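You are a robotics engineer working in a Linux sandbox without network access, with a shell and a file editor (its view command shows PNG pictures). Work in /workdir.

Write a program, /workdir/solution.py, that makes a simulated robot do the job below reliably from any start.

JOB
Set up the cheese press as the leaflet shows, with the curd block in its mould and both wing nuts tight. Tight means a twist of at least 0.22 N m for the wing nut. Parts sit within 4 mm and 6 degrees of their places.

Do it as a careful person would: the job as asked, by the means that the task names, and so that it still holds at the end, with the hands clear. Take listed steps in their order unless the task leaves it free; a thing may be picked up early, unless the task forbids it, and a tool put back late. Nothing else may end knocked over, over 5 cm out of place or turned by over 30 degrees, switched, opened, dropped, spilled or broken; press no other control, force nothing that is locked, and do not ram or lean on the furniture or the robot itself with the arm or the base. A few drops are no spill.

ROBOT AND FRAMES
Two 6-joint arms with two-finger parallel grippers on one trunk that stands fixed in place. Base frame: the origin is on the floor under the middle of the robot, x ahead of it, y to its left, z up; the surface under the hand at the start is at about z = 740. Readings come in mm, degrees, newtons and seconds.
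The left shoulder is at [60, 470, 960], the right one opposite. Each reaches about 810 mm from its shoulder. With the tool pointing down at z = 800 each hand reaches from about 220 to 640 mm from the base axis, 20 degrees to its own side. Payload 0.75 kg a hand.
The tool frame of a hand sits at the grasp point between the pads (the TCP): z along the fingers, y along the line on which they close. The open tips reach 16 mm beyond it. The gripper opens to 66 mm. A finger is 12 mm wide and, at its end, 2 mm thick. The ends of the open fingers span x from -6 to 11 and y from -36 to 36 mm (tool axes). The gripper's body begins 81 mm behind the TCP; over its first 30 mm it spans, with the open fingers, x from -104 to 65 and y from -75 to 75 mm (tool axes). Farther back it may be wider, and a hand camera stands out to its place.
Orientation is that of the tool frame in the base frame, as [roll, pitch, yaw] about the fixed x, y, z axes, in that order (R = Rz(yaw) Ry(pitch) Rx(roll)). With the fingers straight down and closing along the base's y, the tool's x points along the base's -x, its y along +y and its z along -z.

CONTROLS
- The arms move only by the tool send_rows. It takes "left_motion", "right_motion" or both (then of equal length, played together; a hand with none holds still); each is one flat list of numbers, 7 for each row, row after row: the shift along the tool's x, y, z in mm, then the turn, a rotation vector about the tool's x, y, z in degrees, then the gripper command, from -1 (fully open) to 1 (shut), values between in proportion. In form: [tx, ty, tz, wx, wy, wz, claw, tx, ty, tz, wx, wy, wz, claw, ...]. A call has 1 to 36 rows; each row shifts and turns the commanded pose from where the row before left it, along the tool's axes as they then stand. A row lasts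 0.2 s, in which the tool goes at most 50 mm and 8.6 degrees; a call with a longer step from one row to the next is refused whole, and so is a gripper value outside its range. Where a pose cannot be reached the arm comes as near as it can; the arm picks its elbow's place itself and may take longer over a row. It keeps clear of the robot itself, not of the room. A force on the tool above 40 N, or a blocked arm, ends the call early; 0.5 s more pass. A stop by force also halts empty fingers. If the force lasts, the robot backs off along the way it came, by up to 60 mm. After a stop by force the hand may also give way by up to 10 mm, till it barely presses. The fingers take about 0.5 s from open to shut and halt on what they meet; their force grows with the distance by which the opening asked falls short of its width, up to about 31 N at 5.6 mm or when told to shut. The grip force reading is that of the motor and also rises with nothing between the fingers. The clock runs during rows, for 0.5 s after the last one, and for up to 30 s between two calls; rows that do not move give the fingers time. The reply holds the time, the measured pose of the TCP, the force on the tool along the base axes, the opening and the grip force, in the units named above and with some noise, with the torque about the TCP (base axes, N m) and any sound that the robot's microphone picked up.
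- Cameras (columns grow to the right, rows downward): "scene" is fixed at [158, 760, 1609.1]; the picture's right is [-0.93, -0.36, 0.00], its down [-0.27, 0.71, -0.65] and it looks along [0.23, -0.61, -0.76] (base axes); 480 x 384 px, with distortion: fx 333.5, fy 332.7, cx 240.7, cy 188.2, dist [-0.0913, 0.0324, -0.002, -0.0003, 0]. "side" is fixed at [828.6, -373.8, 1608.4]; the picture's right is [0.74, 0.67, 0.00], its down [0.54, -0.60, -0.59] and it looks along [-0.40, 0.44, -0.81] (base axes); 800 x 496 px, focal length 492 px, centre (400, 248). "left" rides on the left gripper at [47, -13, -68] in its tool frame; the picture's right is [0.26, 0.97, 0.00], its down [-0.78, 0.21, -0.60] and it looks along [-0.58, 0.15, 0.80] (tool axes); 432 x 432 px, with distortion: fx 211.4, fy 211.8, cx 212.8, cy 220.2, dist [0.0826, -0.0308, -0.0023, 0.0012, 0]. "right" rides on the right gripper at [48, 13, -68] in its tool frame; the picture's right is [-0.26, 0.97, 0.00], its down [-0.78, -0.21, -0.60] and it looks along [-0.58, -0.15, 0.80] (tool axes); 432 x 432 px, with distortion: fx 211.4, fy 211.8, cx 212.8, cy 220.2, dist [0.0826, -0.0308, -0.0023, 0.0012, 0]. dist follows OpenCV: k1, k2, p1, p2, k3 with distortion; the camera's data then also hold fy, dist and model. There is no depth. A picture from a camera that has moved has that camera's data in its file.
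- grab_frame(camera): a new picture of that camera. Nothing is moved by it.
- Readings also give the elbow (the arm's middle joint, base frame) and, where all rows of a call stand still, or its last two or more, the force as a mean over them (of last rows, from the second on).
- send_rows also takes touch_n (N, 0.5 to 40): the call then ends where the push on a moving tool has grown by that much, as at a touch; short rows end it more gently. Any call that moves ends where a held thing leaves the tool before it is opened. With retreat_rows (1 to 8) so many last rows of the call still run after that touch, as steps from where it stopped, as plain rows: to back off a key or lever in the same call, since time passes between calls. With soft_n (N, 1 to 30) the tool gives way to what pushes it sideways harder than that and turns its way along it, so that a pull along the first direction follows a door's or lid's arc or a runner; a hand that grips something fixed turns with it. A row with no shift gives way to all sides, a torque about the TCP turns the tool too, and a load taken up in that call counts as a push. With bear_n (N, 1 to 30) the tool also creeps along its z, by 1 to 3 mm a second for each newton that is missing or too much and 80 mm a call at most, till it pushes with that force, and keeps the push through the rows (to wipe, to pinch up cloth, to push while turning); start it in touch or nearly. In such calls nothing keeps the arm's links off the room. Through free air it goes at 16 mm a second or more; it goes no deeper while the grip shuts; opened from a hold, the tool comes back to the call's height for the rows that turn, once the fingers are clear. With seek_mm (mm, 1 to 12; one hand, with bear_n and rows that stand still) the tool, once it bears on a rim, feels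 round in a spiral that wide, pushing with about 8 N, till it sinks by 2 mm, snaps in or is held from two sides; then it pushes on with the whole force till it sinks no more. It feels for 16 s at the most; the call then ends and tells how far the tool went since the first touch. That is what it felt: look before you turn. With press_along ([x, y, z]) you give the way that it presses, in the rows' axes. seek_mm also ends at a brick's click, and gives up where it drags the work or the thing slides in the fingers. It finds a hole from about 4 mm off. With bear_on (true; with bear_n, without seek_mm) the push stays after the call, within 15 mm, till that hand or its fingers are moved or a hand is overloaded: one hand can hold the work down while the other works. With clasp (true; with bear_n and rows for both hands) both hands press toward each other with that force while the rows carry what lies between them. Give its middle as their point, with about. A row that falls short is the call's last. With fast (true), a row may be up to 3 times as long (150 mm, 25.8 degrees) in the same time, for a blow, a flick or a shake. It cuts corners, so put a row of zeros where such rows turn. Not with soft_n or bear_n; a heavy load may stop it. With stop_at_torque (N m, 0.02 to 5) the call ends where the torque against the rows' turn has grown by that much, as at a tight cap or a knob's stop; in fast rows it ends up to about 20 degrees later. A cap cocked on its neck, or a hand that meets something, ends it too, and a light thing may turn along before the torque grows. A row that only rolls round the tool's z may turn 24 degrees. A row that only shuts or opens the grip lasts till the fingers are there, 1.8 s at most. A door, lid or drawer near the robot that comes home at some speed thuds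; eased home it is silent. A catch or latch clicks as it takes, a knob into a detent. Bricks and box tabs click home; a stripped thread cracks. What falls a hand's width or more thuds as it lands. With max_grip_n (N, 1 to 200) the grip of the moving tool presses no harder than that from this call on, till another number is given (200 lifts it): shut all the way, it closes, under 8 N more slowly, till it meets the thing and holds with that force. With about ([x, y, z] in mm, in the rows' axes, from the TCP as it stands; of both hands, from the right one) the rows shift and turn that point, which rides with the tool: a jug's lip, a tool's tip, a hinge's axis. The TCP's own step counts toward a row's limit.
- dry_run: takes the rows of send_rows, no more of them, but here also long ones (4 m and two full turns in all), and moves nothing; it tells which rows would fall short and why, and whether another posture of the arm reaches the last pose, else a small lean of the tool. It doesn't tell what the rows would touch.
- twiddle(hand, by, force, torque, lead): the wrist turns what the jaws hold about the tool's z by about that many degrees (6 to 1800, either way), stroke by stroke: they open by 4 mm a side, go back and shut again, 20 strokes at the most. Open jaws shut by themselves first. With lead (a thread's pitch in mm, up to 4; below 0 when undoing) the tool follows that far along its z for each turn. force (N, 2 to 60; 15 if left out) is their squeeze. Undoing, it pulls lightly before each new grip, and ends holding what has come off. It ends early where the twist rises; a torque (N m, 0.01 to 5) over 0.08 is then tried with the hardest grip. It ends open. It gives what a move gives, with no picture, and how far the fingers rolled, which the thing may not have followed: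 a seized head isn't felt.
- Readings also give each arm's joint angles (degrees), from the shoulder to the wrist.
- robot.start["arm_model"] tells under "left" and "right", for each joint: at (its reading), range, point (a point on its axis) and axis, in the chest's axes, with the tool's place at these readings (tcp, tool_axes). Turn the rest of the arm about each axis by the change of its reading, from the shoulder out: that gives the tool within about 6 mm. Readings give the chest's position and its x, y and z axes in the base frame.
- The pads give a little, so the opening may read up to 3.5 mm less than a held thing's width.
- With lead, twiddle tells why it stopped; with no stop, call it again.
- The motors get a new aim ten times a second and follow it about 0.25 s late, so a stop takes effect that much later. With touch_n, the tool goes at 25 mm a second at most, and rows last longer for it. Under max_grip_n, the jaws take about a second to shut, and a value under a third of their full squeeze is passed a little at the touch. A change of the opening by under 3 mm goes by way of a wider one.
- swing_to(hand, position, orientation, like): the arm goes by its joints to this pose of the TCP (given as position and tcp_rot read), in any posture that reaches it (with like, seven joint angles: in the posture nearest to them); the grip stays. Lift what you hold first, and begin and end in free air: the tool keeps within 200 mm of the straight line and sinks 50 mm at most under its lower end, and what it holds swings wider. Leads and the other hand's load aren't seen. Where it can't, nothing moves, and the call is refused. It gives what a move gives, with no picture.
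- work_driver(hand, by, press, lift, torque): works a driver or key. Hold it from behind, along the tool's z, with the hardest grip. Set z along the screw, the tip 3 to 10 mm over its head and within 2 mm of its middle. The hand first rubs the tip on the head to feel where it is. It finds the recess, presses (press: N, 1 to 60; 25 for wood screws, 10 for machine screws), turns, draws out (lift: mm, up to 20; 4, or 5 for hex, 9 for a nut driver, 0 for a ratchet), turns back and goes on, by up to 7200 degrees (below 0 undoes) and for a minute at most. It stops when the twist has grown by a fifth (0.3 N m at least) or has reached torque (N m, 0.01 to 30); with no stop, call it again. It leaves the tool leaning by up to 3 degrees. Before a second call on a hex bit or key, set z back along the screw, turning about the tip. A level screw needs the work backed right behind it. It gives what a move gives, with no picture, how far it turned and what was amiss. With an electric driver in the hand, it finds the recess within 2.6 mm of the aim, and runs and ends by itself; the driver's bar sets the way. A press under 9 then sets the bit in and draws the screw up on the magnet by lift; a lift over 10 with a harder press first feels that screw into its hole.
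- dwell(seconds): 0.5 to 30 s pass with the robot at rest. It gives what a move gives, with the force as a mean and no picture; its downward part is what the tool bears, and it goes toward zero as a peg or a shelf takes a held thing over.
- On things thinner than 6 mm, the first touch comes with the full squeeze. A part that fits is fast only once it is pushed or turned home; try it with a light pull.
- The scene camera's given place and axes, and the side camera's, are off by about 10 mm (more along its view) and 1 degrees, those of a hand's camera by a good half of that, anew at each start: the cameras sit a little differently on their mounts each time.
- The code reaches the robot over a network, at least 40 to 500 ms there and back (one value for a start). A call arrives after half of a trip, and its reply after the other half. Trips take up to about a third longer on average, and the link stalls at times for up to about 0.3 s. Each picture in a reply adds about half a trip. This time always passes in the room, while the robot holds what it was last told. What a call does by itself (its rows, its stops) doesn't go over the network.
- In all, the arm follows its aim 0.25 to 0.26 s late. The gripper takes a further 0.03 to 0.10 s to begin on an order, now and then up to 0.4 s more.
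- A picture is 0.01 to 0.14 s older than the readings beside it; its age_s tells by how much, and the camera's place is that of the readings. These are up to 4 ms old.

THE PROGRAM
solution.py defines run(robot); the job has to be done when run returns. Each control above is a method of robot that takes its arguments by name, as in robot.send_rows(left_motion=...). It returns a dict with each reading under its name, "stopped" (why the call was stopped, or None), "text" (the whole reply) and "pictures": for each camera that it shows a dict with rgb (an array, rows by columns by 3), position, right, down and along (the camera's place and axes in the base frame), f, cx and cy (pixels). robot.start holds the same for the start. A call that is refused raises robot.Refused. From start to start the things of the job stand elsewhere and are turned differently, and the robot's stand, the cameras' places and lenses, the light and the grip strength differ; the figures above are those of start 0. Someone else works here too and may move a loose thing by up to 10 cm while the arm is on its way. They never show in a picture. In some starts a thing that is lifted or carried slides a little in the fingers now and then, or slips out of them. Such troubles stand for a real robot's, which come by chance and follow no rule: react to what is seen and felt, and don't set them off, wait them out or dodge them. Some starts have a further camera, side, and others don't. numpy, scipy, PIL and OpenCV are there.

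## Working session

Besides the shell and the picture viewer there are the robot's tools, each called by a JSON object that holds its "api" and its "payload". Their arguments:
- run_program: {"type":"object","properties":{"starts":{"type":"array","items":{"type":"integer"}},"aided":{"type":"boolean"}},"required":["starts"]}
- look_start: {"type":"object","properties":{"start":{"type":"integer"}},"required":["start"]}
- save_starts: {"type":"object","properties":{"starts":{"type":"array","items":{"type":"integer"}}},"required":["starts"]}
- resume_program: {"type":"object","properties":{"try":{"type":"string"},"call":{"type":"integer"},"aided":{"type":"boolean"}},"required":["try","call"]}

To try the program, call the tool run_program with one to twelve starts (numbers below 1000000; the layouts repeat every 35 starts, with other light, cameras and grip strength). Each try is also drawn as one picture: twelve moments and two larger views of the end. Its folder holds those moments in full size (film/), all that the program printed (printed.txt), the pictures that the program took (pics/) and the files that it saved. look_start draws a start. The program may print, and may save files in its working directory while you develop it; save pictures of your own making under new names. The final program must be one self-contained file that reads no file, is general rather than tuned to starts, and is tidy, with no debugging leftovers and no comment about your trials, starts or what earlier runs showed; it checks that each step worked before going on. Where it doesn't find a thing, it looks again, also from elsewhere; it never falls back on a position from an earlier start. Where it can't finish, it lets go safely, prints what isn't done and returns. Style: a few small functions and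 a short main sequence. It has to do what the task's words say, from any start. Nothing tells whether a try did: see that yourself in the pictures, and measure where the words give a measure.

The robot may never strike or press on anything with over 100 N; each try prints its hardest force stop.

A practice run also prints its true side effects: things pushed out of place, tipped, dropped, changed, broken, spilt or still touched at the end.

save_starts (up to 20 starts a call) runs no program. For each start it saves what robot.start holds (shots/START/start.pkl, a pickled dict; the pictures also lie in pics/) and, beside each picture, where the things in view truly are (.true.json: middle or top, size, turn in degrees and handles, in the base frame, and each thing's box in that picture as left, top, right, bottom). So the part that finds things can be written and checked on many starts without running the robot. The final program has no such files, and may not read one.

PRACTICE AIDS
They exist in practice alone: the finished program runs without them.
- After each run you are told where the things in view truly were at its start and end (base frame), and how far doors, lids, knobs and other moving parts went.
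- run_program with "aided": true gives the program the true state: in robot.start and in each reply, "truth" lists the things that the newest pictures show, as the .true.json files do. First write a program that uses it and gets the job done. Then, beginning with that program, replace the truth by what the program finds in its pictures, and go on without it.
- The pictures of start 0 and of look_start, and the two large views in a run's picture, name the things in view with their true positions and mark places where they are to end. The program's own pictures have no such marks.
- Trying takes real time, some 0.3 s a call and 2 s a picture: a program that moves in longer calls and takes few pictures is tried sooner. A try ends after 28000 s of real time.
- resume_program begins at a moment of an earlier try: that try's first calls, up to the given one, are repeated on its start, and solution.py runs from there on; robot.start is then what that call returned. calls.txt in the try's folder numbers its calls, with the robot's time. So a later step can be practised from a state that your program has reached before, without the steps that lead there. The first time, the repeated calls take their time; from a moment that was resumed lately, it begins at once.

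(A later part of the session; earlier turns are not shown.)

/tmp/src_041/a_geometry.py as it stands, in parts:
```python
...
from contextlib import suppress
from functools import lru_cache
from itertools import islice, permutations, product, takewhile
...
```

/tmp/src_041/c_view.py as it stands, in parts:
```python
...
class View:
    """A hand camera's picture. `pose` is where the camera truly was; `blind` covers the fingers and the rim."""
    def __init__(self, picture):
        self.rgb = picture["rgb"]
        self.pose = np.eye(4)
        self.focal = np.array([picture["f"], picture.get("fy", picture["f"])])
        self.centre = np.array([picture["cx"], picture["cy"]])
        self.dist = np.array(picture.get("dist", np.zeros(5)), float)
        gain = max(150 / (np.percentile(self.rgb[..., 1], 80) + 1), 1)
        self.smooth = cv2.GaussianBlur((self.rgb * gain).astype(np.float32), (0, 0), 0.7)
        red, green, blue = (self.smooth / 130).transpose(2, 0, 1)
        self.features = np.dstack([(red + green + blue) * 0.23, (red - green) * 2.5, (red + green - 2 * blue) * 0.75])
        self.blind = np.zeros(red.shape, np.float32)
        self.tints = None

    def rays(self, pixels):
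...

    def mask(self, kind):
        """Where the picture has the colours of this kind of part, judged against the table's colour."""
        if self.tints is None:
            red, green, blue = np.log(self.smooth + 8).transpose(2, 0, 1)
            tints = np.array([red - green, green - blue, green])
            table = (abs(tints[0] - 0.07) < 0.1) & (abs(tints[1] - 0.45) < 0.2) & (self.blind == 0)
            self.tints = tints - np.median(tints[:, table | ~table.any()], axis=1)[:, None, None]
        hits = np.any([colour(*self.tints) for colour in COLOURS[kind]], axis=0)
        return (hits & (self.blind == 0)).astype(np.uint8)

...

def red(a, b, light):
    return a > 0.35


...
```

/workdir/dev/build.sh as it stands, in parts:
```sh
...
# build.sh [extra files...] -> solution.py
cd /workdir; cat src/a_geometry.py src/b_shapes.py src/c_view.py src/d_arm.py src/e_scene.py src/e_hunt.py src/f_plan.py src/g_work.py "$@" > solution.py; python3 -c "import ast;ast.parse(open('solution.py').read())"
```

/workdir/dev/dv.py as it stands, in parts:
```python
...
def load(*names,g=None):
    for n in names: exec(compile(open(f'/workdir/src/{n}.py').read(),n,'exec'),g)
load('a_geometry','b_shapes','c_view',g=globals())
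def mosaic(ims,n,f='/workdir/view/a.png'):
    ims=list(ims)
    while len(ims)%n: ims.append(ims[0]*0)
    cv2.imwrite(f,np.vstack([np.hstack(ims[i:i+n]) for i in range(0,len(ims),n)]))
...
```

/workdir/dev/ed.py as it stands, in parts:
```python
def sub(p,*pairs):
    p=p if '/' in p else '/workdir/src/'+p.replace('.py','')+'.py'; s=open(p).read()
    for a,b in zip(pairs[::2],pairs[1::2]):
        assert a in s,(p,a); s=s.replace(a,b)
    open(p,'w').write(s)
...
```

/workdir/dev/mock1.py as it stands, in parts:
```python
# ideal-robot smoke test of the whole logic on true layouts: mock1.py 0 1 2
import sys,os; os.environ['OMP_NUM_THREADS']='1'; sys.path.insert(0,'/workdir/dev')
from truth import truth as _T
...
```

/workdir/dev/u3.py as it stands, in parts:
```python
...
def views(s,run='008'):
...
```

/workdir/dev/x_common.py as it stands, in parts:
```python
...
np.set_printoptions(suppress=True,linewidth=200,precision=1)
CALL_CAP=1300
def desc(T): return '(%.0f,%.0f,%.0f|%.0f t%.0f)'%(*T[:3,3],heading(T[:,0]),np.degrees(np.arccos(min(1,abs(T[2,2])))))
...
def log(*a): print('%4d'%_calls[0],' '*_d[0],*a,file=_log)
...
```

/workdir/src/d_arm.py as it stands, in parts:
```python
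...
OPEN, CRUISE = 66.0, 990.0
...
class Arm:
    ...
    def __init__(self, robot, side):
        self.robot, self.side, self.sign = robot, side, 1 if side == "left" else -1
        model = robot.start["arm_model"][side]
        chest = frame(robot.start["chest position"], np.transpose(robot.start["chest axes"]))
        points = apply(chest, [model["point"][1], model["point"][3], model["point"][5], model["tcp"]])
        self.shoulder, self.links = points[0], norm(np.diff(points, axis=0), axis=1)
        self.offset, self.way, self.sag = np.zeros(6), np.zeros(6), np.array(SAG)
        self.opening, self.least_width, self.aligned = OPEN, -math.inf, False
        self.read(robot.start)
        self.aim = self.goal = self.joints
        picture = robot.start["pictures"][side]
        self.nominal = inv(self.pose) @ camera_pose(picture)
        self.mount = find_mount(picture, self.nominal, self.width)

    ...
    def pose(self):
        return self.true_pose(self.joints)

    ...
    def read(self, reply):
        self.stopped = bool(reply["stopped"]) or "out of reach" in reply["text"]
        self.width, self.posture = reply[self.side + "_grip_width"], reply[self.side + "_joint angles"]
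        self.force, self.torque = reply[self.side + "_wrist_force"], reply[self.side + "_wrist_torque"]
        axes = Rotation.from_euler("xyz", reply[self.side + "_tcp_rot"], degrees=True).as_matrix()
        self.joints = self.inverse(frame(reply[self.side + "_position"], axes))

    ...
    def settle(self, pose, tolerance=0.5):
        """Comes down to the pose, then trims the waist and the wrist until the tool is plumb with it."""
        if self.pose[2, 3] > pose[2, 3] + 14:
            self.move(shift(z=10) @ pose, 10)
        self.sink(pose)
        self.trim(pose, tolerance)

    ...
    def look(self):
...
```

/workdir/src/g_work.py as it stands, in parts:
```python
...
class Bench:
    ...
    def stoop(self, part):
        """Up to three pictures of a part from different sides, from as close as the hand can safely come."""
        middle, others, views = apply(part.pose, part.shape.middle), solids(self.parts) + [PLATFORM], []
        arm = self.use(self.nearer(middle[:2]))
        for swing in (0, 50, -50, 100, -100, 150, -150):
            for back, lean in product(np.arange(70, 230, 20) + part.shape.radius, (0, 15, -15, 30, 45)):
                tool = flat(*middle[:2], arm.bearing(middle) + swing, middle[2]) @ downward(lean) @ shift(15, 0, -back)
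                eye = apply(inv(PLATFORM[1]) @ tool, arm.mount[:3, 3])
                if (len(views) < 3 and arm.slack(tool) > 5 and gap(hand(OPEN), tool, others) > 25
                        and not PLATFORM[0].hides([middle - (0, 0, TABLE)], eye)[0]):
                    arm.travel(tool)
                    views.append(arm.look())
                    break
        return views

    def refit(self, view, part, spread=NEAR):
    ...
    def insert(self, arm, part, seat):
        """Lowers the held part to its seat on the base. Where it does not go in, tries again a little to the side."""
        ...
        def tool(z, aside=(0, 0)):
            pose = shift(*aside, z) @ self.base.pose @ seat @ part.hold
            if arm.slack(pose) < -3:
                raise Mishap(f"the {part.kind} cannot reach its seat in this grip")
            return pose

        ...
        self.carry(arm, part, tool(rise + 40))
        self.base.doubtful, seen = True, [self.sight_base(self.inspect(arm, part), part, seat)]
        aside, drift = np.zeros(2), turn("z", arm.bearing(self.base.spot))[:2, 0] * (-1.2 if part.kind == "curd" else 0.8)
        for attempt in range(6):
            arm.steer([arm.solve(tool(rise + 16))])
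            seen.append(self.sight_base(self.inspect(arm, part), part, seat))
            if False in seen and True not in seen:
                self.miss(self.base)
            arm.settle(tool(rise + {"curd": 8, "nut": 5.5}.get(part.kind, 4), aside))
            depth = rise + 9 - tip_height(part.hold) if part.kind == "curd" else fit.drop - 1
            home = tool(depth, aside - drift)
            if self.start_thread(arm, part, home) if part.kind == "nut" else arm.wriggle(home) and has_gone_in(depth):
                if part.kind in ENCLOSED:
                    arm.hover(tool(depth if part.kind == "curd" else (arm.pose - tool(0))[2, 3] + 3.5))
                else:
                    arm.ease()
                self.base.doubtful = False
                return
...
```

```bash
cd /workdir; cp -r src /tmp/src_042; python3 - <<'E'
import sys; sys.path.insert(0,'/workdir/dev')
from ed import *
sub('src/c_view.py','''        self.blind = np.zeros(red.shape, np.float32)
        self.tints = None
''','''        self.blind = np.zeros(red.shape, np.float32)
''','''    def mask(self, kind):
        """Where the picture has the colours of this kind of part, judged against the table's colour."""
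        if self.tints is None:
            red, green, blue = np.log(self.smooth + 8).transpose(2, 0, 1)
            tints = np.array([red - green, green - blue, green])
            table = (abs(tints[0] - 0.07) < 0.1) & (abs(tints[1] - 0.45) < 0.2) & (self.blind == 0)
            self.tints = tints - np.median(tints[:, table | ~table.any()], axis=1)[:, None, None]
        hits''','''    def colours(self):
        """Redness, yellowness and lightness of each pixel."""
        red, green, blue = np.log(self.smooth + 8).transpose(2, 0, 1)
        return np.array([red - green, green - blue, green])

    @cached_property
    def tints(self):
        """The colours measured from the table's, which takes out the light and the camera's cast."""
        colours, usual = self.colours(), self.arm.table_colour
        table = (abs(colours[0] - usual[0]) < 0.09) & (abs(colours[1] - usual[1] - 0.07) < 0.2) & (self.blind == 0)
        return colours - (np.median(colours[:, table], axis=1) if table.any() else usual)[:, None, None]

    def mask(self, kind):
        """Where the picture has the colours of this kind of part."""
        hits''')
sub('src/a_geometry.py','from functools import lru_cache','from functools import cached_property, lru_cache')
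sub('src/d_arm.py','self.opening, self.least_width, self.aligned = OPEN, -math.inf, False','self.opening, self.least_width, self.aligned, self.table_colour = OPEN, -math.inf, False, None')
sub('src/g_work.py','''            views.append(arm.look())
        for kinds, spread''','''            views.append(arm.look())
        for arm in self.arms:
            arm.table_colour = commonest_colour([view for view in views if view.arm is arm])
        for kinds, spread''')
sub('src/c_view.py','''def red(a, b, light):''','''def commonest_colour(views):
    colours = np.hstack([view.colours()[:, view.blind == 0] for view in views])
    cells = np.unique((colours[:2] / [[0.04], [0.08]]).round().T @ (1, 1000), return_inverse=True)[1]
    return np.median(colours[:, cells == np.bincount(cells).argmax()], axis=1)


def red(a, b, light):''')
E
cat dev/mm.sh; python3 - <<'E'
import sys; sys.path.insert(0,'dev')
from dv import *
import os
for d in sorted(glob.glob('runs/04[0-2]_*')+glob.glob('runs/03[5-9]_*')):
    r=d[5:8]+'_'+d.split('start')[1]
    if not os.path.exists(d+'/views.seq'): continue
    V=[]
    with open(d+'/views.seq','rb') as f:
        while f.peek(1) and len(V)<12: V.append(pickle.load(f))
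    if len(V)<12 or V[0]['n']>10: continue
    out=[]
    for X in (V[:6],V[6:]):
        W=[]
        for x in X: v=View(x); v.blind=x['blind'].astype(np.float32); W.append(v)
        c=commonest_colour(W); m=np.median(np.hstack([v.colours()[:,v.blind==0] for v in W]),axis=1)
        out+= [c,m[:2]]
    print(r,*out)
E
```

```text
#!/bin/bash
# mm.sh starts... : mock on two cores, compact output
cd /workdir; a=(); b=(); i=0; for s in "$@"; do if ((i++%2)); then b+=($s); else a+=($s); fi; done
timeout 570 python3 dev/mock1.py ${a[@]} > /tmp/m0.txt 2>&1 & : > /tmp/m1.txt; [ -n "$b" ] && timeout 570 python3 dev/mock1.py ${b[@]} > /tmp/m1.txt 2>&1; wait
cat /tmp/m0.txt /tmp/m1.txt | uniq | sed 's/The press is set up./ok/; s/Not done.*//; s/Trying again/T/' | paste -sd' ' | sed 's/} /}\n/g; s/\.0//g' | tr -s ' ' | sort -n | cut -c1-170
035_70 [0.08 0.39 4.98] [0.07 0.32] [0.09 0.39 5.05] [0.09 0.35]
035_72 [0.08 0.39 5.05] [0.08 0.33] [0.05 0.33 5.08] [0.05 0.31]
035_74 [0.07 0.33 5.08] [0.07 0.32] [0.04 0.33 5.04] [0.03 0.31]
035_77 [0.07 0.39 4.9 ] [0.06 0.3 ] [0.07 0.39 5.11] [0.06 0.35]
035_82 [0.08 0.38 5.07] [0.08 0.34] [0.07 0.38 5.  ] [0.06 0.34]
035_89 [0.08 0.39 5.06] [0.07 0.35] [0.09 0.39 5.11] [0.08 0.37]
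036_83 [0.12 0.39 5.07] [0.11 0.35] [0.08 0.39 5.07] [0.07 0.33]
036_86 [0.07 0.41 4.98] [0.06 0.35] [0.09 0.38 5.01] [0.08 0.34]
036_87 [0.11 0.41 4.98] [0.1  0.36] [0.09 0.39 5.02] [0.09 0.37]
036_88 [0.08 0.33 5.07] [0.08 0.33] [0.05 0.32 5.24] [0.05 0.3 ]
036_91 [0.05 0.38 5.07] [0.05 0.35] [0.06 0.38 5.07] [0.06 0.36]
036_92 [0.12 0.4  5.07] [0.12 0.37] [0.11 0.41 5.12] [0.1  0.38]
037_23 [0.09 0.39 5.08] [0.09 0.37] [0.08 0.39 5.02] [0.08 0.34]
037_24 [0.11 0.41 5.14] [0.11 0.39] [0.12 0.41 5.05] [0.12 0.41]
037_25 [0.08 0.33 5.06] [0.08 0.32] [0.05 0.31 5.08] [0.05 0.28]
037_27 [0.11 0.39 5.1 ] [0.1  0.33] [0.03 0.32 5.1 ] [0.02 0.29]
037_28 [0.11 0.4  5.01] [0.1  0.34] [0.07 0.33 5.15] [0.07 0.32]
037_30 [0.05 0.33 5.22] [0.06 0.33] [0.08 0.33 5.25] [0.09 0.34]
039_26 [0.03 0.32 5.03] [0.03 0.29] [0.05 0.32 5.07] [0.05 0.29]
039_29 [0.08 0.39 5.12] [0.07 0.35] [0.05 0.32 5.17] [0.05 0.33]
039_31 [0.05 0.33 5.15] [0.05 0.31] [-0.05  0.26  5.17] [-0.05  0.26]
039_32 [0.07 0.39 5.  ] [0.07 0.35] [0.13 0.4  5.08] [0.13 0.38]
039_33 [0.03 0.33 5.05] [0.02 0.31] [0.14 0.42 5.15] [0.14 0.39]
039_34 [0.05 0.38 5.1 ] [0.05 0.35] [0.09 0.38 5.24] [0.09 0.35]
040_17 [0.12 0.4  5.14] [0.11 0.37] [0.11 0.4  5.08] [0.11 0.37]
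040_21 [0.05 0.33 5.1 ] [0.05 0.32] [0.07 0.39 5.03] [0.06 0.34]
040_22 [0.05 0.38 5.11] [0.05 0.36] [0.07 0.4  5.11] [0.07 0.39]
040_48 [0.09 0.4  5.06] [0.09 0.38] [0.05 0.33 5.16] [0.05 0.33]
040_51 [0.11 0.4  4.99] [0.1  0.34] [0.13 0.4  5.11] [0.13 0.39]
040_53 [0.07 0.41 5.05] [0.08 0.41] [0.09 0.4  5.06] [0.1 0.4]
041_106 [0.11 0.4  5.07] [0.11 0.38] [0.08 0.39 5.11] [0.08 0.36]
041_108 [0.09 0.39 5.11] [0.09 0.35] [0.07 0.39 5.01] [0.07 0.34]
041_110 [0.07 0.34 5.19] [0.07 0.33] [0.08 0.38 5.09] [0.07 0.34]
041_111 [0.11 0.33 5.08] [0.11 0.31] [0.08 0.38 5.03] [0.06 0.32]
041_113 [0.11 0.4  5.04] [0.11 0.36] [0.07 0.39 4.94] [0.06 0.34]
041_114 [0.08 0.38 5.14] [0.08 0.34] [0.08 0.39 5.03] [0.08 0.35]
041_115 [0.09 0.39 5.03] [0.09 0.36] [0.07 0.39 5.02] [0.07 0.36]
041_116 [0.07 0.39 5.2 ] [0.07 0.36] [0.08 0.4  5.06] [0.08 0.38]
041_119 [0.07 0.4  5.02] [0.06 0.36] [0.12 0.41 5.01] [0.11 0.39]
041_120 [0.08 0.34 5.23] [0.08 0.33] [0.05 0.32 5.22] [0.06 0.32]
041_125 [0.05 0.33 5.17] [0.05 0.33] [0.08 0.33 5.18] [0.08 0.32]
041_128 [0.13 0.39 5.2 ] [0.12 0.35] [0.   0.31 5.19] [0.   0.28]
042_129 [0.   0.32 5.01] [0.   0.29] [0.07 0.32 5.1 ] [0.07 0.3 ]
042_130 [0.08 0.39 5.14] [0.08 0.35] [0.08 0.39 5.15] [0.06 0.34]
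042_132 [0.09 0.4  5.03] [0.09 0.39] [0.09 0.4  5.05] [0.09 0.38]
042_133 [0.05 0.26 5.25] [0.05 0.27] [0.09 0.31 5.16] [0.08 0.29]
042_135 [0.09 0.34 5.1 ] [0.09 0.34] [0.12 0.4  5.06] [0.11 0.37]
042_140 [0.07 0.39 5.01] [0.07 0.36] [0.07 0.39 5.03] [0.07 0.36]
042_148 [0.07 0.38 5.01] [0.06 0.34] [-0.12  0.24  5.02] [-0.12  0.21]
042_155 [0.07 0.33 5.3 ] [0.06 0.31] [0.09 0.33 5.15] [0.09 0.31]
```

```bash
cd /workdir; cat dev/x_inj.py; for s in 133; do echo == $s; cat runs/042_start$s/printed.txt | cut -c1-200 | head -30; grep -n -A70 "persist install curd" runs/042_start$s/trace.txt | grep -v "aligned" | cut -c1-190 | head -90; done
```

```text
# ---- dev: force a wedged curd, and nuts left on their rods
CALL_CAP=1500
_ins=Bench.insert; _st=Bench.start_thread; _n=[]; _c=[]
def insert(self,arm,part,seat):
    if part.kind!='curd' or _c: return _ins(self,arm,part,seat)
    _c.append(1); out=turn('z',arm.bearing(self.base.spot))[:2,0]; rise=50
    tool=lambda z:shift(*(-6*out),z)@self.base.pose@seat@part.hold
    self.carry(arm,part,tool(rise+40)); self.sight_base(self.inspect(arm,part),part,seat)
    arm.settle(tool(rise+8)); arm.sink(tool(rise+9-tip_height(part.hold))); log('WEDGED'); arm.look(); arm.ease()
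Bench.insert=insert
def start_thread(self,arm,nut,home):
    _n.append(1)
    if len(_n)==1:
        r=_st(self,arm,nut,home)
        if not r: _n.pop(); return r
        log('LOST threaded')
    elif len(_n)==2: arm.sink(home); arm.ease(); log('LOST perched')
    else: return _st(self,arm,nut,home)
    arm.least_width=-math.inf; raise Mishap('injected loss')
Bench.start_thread=start_thread
== 133
Trying again: the arm was held up.
Trying again: the arm was held up.
Trying again: the block does not go in.
Trying again: the arm was held up.
Trying again: the arm was held up.
Trying again: the curd does not show where it was.
Trying again: the curd is too far for this grip.
Trying again: the curd was not caught.
Trying again: the curd has moved.
Trying again: the curd was not caught.
Trying again: the curd is too far for this grip.
Trying again: the curd was not caught.
Trying again: the curd was not caught.
Trying again: the curd was not caught.
Trying again: the curd has moved.
Trying again: the part has left the fingers.
Trying again: the part has left the fingers.
Trying again: the base does not show where it was.
call cap
76: 264  persist install curd
77- 266   see base [0.4 0.5 -0.1 0.1 -0.0 0.1] q0.71 sh0.64 
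78- 266   pick curd(506,290,739|99 t3) L0 c2.5 ->(335,-45,785|-51 t0)
79- 268    see curd [3.5 3.6 -1.0 3.9 1.0 -0.0] q0.65 sh1.00 
80- 273    sunk [-2.6 -3.1 0.0] F [1.7 -0.8 1.1]
81- 281   held [-2.0 -0.1 -0.4 -0.1 0.6 -0.1] w 46.1 q0.55 true[8.9 3.1 131.0] y-1 t0 err[-0.7 1.1 -0.3]
82- 281   see base [-0.2 0.1 0.1 -0.1 -0.1 0.1] q0.68 sh0.45 true[8.9 3.1 131.0] y-1 t0 err[-0.3 0.6 -0.4]
83- 283   sunk [-0.2 1.2 -0.5] F [0.7 -0.1 -0.4]
84- 289   trimmed [0.0 0.1 3.2]
85- 297   sunk [1.8 -1.8 1.1] F [-1.2 2.0 6.5]
86- 297   WEDGED
87- 299   release [1.7 -1.3 82.8] tips 107.3
88- 302   see base [0.3 -0.1 0.7 0.1 -0.1 -0.1] q0.63 sh0.56 
89- 302   CHECK curd [1.2 1.0 -0.9 0.4 0.1 -0.5] q0.36 sh0.88 true[3.7 -1.7 67.0] y-1 t29 err[-5.0 0.9 -20.9]
90- 302  persist install block
91- 305   see base [-1.9 -2.6 3.0 -0.2 1.1 0.0] q0.74 sh0.63 
92- 305   pick block(693,-160,740|26 t0) R30 c12.5 ->(334,-45,825|129 t0)
93- 307    see block [-4.1 -3.3 2.7 0.4 1.3 0.3] q0.71 sh0.95 
94- 311    sunk [-0.5 3.6 -0.1] F [-7.4 -4.0 2.3]
95- 317   insert
96- 319    held [0.3 -0.2 -1.7 0.3 -0.5 0.5] w 21.2 q0.39 true[4.7 2.6 127.0] y1 t0 err[1.7 -0.0 -0.9]
97- 319    see base [0.0 -0.5 0.8 -0.0 0.0 -0.0] q0.66 sh0.39 true[4.7 2.6 127.0] y1 t0 err[1.6 0.5 -1.7]
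98- 321    held [-0.3 0.2 -1.2 0.3 -0.5 -0.3] w 21.5 q0.40 true[5.0 -0.2 121.0] y1 t6 err[0.7 1.0 -2.4]
99- 321    see base [0.2 -0.2 0.2 -0.1 -0.0 -0.0] q0.63 sh0.41 true[5.0 -0.2 121.0] y1 t6 err[0.5 1.0 -2.6]
100- 324    sunk [-3.3 4.2 16.3] F [-1.7 3.1 18.1]
101- 331    trimmed [6.9 -6.1 15.2]
102- 333    sunk [7.2 -4.2 29.9] F [-0.6 0.1 20.2]
103- 334      wrigg j6 -54.8 [333.1 -35.7 893.1] F[3.6 5.3 5.4] M0.06 lag 0.4 w21.1
104- 336    sunk [7.0 -2.6 30.4] F [0.1 1.7 18.2]
105- 337      wrigg j6 -55.1 [331.0 -34.9 893.3] F[2.6 2.2 5.1] M0.09 lag 0.7 w21.1
106- 339    sunk [3.3 -1.4 30.6] F [-0.8 0.7 18.3]
107- 340      wrigg j6 -54.6 [330.9 -34.9 893.3] F[3.7 6.3 5.1] M0.05 lag 0.2 w21.2
108- 342    sunk [5.2 -2.1 30.6] F [-0.4 2.6 19.1]
109- 343      wrigg j6 -54.7 [331.5 -35.0 893.1] F[1.1 0.0 2.9] M0.10 lag 0.3 w21.2
110- 345    sunk [5.8 -1.7 30.4] F [-0.9 -2.0 16.9]
111- 346      wrigg j6 -55.0 [331.9 -35.4 893.2] F[2.1 1.8 3.8] M0.09 lag 0.6 w21.2
112- 348    sunk [5.9 -2.9 30.5] F [-1.8 -4.7 17.5]
113- 351    held [0.2 0.3 0.4 0.2 -0.7 -0.4] w 21.2 q0.34 true[-7.7 -1.5 119.0] y-1 t5 err[1.0 -0.2 -1.8]
114- 351    see base [0.4 -0.1 0.1 0.0 0.0 0.0] q0.64 sh0.38 true[-7.7 -1.5 119.0] y-1 t5 err[0.6 -0.0 -2.0]
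115- 354    sunk [5.3 -2.0 15.5] F [-0.6 -2.7 23.0]
116- 361    trimmed [2.6 -2.0 15.7]
117- 363    sunk [3.8 -0.7 30.5] F [-0.6 -0.5 22.3]
118- 364      wrigg j6 -55.0 [329.9 -33.0 892.9] F[3.3 4.9 7.7] M0.09 lag 0.4 w21.2
119- 366    sunk [3.9 -0.6 30.7] F [-0.2 -1.3 21.3]
120- 367      wrigg j6 -55.1 [329.6 -32.8 892.9] F[2.1 4.8 8.8] M0.07 lag 0.6 w21.1
121- 369    sunk [3.7 -0.3 30.7] F [-1.2 -1.5 21.0]
122- 370      wrigg j6 -55.0 [328.3 -32.6 893.0] F[2.1 2.6 7.1] M0.10 lag 0.4 w21.1
123- 372    sunk [2.5 -0.1 30.7] F [-1.1 0.1 22.6]
124- 373      wrigg j6 -54.5 [328.4 -32.8 892.9] F[4.0 7.0 8.8] M0.02 lag -0.1 w21.1
125- 375    sunk [1.5 0.3 30.8] F [-2.0 -2.6 21.2]
126- 376      wrigg j6 -54.6 [327.6 -32.8 892.8] F[2.7 6.4 8.1] M0.00 lag 0.1 w21.1
127- 378    sunk [1.8 -0.2 30.5] F [-1.0 -0.1 22.7]
128- 381    held [1.8 0.2 0.9 0.6 -3.3 -0.5] w 21.2 q0.38 true[-3.4 -1.1 119.0] y0 t3 err[0.9 0.8 -1.1]
129- 381    see base [-0.1 0.1 0.2 0.0 0.0 -0.0] q0.64 sh0.41 true[-3.4 -1.1 119.0] y0 t3 err[0.9 0.6 -1.3]
130- 384    sunk [2.5 0.2 16.7] F [-1.3 -1.6 24.7]
131- 391    trimmed [-0.8 -0.8 16.3]
132- 393    sunk [-0.7 -0.2 31.6] F [0.7 -4.0 21.7]
133- 394      wrigg j6 -53.5 [320.9 -33.0 892.5] F[3.2 -0.1 7.5] M0.18 lag -0.3 w21.1
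134- 396    sunk [-6.5 0.3 31.6] F [-0.5 -1.6 21.5]
135- 397      wrigg j6 -54.0 [317.1 -30.2 892.3] F[2.3 0.2 8.8] M0.22 lag 0.2 w21.1
136- 399    sunk [-7.5 1.9 31.6] F [-1.1 0.8 25.0]
137- 400      wrigg j6 -54.1 [316.1 -29.0 892.2] F[2.6 5.3 10.0] M0.18 lag 0.3 w21.1
138- 402    sunk [-8.9 2.7 31.4] F [-1.0 1.2 25.3]
139- 403      wrigg j6 -53.5 [314.8 -29.2 892.2] F[0.1 -2.8 6.5] M0.09 lag -0.3 w21.1
140- 405    sunk [-10.4 3.2 31.3] F [-2.2 0.3 26.4]
141- 406      wrigg j6 -54.2 [313.9 -27.6 891.6] F[1.2 3.1 10.8] M0.12 lag 0.4 w21.2
142- 408    sunk [-10.9 4.6 31.2] F [-1.3 -1.4 22.7]
143- 410    !! Mishap the arm was held up 
144- 412   put_down
145- 419    sunk [10.0 4.1 6.9] F [-7.1 0.3 23.1]
146- 423    see block [-3.5 -1.3 2.0 -0.6 1.0 1.0] q0.78 sh0.90 
```

```bash
cd /workdir; python3 - <<'E'
import sys; sys.path.insert(0,'/workdir/dev')
from ed import *
s=open('src/c_view.py').read()
i=s.index('def commonest_colour'); j=s.index('def red(a')
open('src/c_view.py','w').write(s[:i]+s[j:])
sub('src/c_view.py','table = (abs(colours[0] - usual[0]) < 0.09) & (abs(colours[1] - usual[1] - 0.07) < 0.2) & (self.blind == 0)',
 'table = (abs(colours[0] - usual[0]) < 0.1) & (abs(colours[1] - usual[1] - 0.1) < 0.2) & (self.blind == 0)')
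sub('src/g_work.py','''        for arm in self.arms:
            arm.table_colour = commonest_colour([view for view in views if view.arm is arm])
''','''        for arm in self.arms:  # the table fills most of these pictures
            arm.table_colour = np.median(np.hstack([view.colours()[:, view.blind == 0] for view in views if view.arm is arm]), axis=1)
''','''            arm.settle(tool(rise + {"curd": 8, "nut": 5.5}.get(part.kind, 4), aside))
''','''            ready = tool(rise + {"curd": 8, "nut": 5.5}.get(part.kind, 4), aside)
            arm.settle(ready)
            if arm.pose[2, 3] > ready[2, 3] + 9:  # something stands out of the stack
                break
''')
s=open('dev/dv.py').read()
if 'table_colour' not in s:
    s=s.replace("def mosaic","import types; View.arm=types.SimpleNamespace(table_colour=np.array((.075,.34,5.05)))\ndef mosaic",1); open('dev/dv.py','w').write(s)
E
grep -h -B1 "trimmed" runs/04[01]*/trace.txt | grep sunk | sed 's/.*sunk \[\([^]]*\)\].*/\1/' | awk '{print int($3+0.5)}' | sort -n | uniq -c | paste -sd' '; grep -h "trimmed" runs/04[01]*/trace.txt | sed 's/.*trimmed \[\([^]]*\)\].*/\1/' | awk '{print int($3+0.5)}' | sort -n | uniq -c | paste -sd' '
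dev/build.sh; dev/mm.sh 0 7 13 19
```

```text
      1 -8       1 -7       1 -5       5 -4       4 -3       3 -2      20 -1     110 0      41 1       1 7       1 15
      1 -8       2 -5       3 -4       6 -3      12 -2      29 -1     101 0      19 1       5 2       6 3       3 4       1 5       1 11
0 Gave up: 'V' object has no attribute 'colours'. calls 32 sim 33 cpu 0 picks 0 tows 0 pulls 0 {}
7 Gave up: 'V' object has no attribute 'colours'. calls 32 sim 33 cpu 0 picks 0 tows 0 pulls 0 {}
13 Gave up: 'V' object has no attribute 'colours'. calls 32 sim 33 cpu 0 picks 0 tows 0 pulls 0 {}
19 Gave up: 'V' object has no attribute 'colours'. calls 32 sim 33 cpu 0 picks 0 tows 0 pulls 0 {}
```

```bash
cd /workdir; grep -n -A6 "class V\b\|class V:" dev/mock*.py | head -20; grep -B6 -A6 "trimmed \[[^]]* 1[01]\.[0-9]\]" runs/04[01]*/trace.txt | cut -c1-200
```

```text
dev/mock1.py:8:class V:
dev/mock1.py-9-    def agreement(s,*a): return 1
dev/mock1.py-10-    def fit(s,shape,start,spread,*a,**k): return Sighting(start,0,1,None) if k else Sighting(min((W.held[0].pose@y for y in symmetries(W.held[0].kind)),key=lambda x:norm(x-start)),1,1,None)
dev/mock1.py-11-def look(a): v=V(); v.arm,v.joints=a,a.joints; return v
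dev/mock1.py-12-Arm.look=look; View=V
dev/mock1.py-13-def sight(view,kind,pose,spread,others,prior=None):
dev/mock1.py-14-    t=min((p for p in W.parts if p.kind==kind),key=lambda p:norm(p.pose[:3,3]-pose[:3,3]))
runs/041_start110/trace.txt- 287   insert
runs/041_start110/trace.txt- 290    held [1.9 -0.2 1.0 0.3 -1.6 0.6] w 45.7 q0.47 true[-3.6 0.3 134.0] y0 t4 err[-0.9 0.5 -0.1]
runs/041_start110/trace.txt- 290    see base [-0.0 0.0 -0.2 0.0 -0.0 -0.1] q0.38 sh0.19 true[-3.6 0.3 134.0] y0 t4 err[-0.9 0.5 0.1]
runs/041_start110/trace.txt- 292    held [1.1 0.8 -1.6 -0.1 -2.3 -0.9] w 45.7 q0.52 true[-1.1 -3.0 118.0] y-1 t3 err[-1.6 -0.2 -1.7]
runs/041_start110/trace.txt- 292    see base [-0.0 0.1 -0.0 0.0 -0.0 0.0] q0.43 sh0.24 true[-1.1 -3.0 118.0] y-1 t3 err[-1.5 -0.3 -1.7]
runs/041_start110/trace.txt- 293    sunk [3.0 0.4 15.2] F [-1.7 3.8 -2.2]
runs/041_start110/trace.txt: 300    trimmed [0.6 -0.2 11.4]
runs/041_start110/trace.txt- 307    sunk [0.2 0.9 -3.7] F [2.4 -3.2 -0.5]
runs/041_start110/trace.txt- 308    held [-0.1 0.1 0.2 0.2 0.7 0.1] w 45.7 q0.56 true[1.6 -1.2 78.0] y0 t1 err[-1.1 0.3 -2.1]
runs/041_start110/trace.txt- 309    sunk [0.5 0.5 -5.8] F [2.6 -6.2 -2.7]
runs/041_start110/trace.txt- 313    sunk [-0.7 1.4 -5.4] F [4.9 -9.5 -2.1]
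runs/041_start110/trace.txt- 316    sunk [1.0 -2.7 -0.5] F [0.3 -0.4 -3.6]
runs/041_start110/trace.txt- 323    trimmed [0.9 0.3 -0.5]
```

```bash
cd /workdir; python3 - <<'E'
import sys; sys.path.insert(0,'/workdir/dev')
from ed import *
sub('src/g_work.py','if arm.pose[2, 3] > ready[2, 3] + 9:  # something','if arm.pose[2, 3] > ready[2, 3] + 9 and arm.force[2] > 10:  # something')
sub('dev/mock1.py','class V:\n','class V:\n    blind=np.zeros((2,2))\n    def colours(s): return np.zeros((3,2,2))\n')
E
dev/mm.sh 0 7 13 19; dev/build.sh dev/x_common.py; sed -i 's/^CALL_CAP=1300/CALL_CAP=1100/' solution.py
```

```text
0 ok calls 563 sim 781 cpu 20 picks 11 tows 2 pulls 0 {}
7 ok calls 656 sim 866 cpu 26 picks 14 tows 2 pulls 1 {'curd hits grid': 37, 'hand hits bar': 291}
13 ok calls 592 sim 791 cpu 16 picks 13 tows 2 pulls 0 {'hand hits nut': 427}
19 ok calls 740 sim 977 cpu 14 picks 14 tows 2 pulls 4 {'hand hits bar': 328, 'hand hits nut': 571}
```

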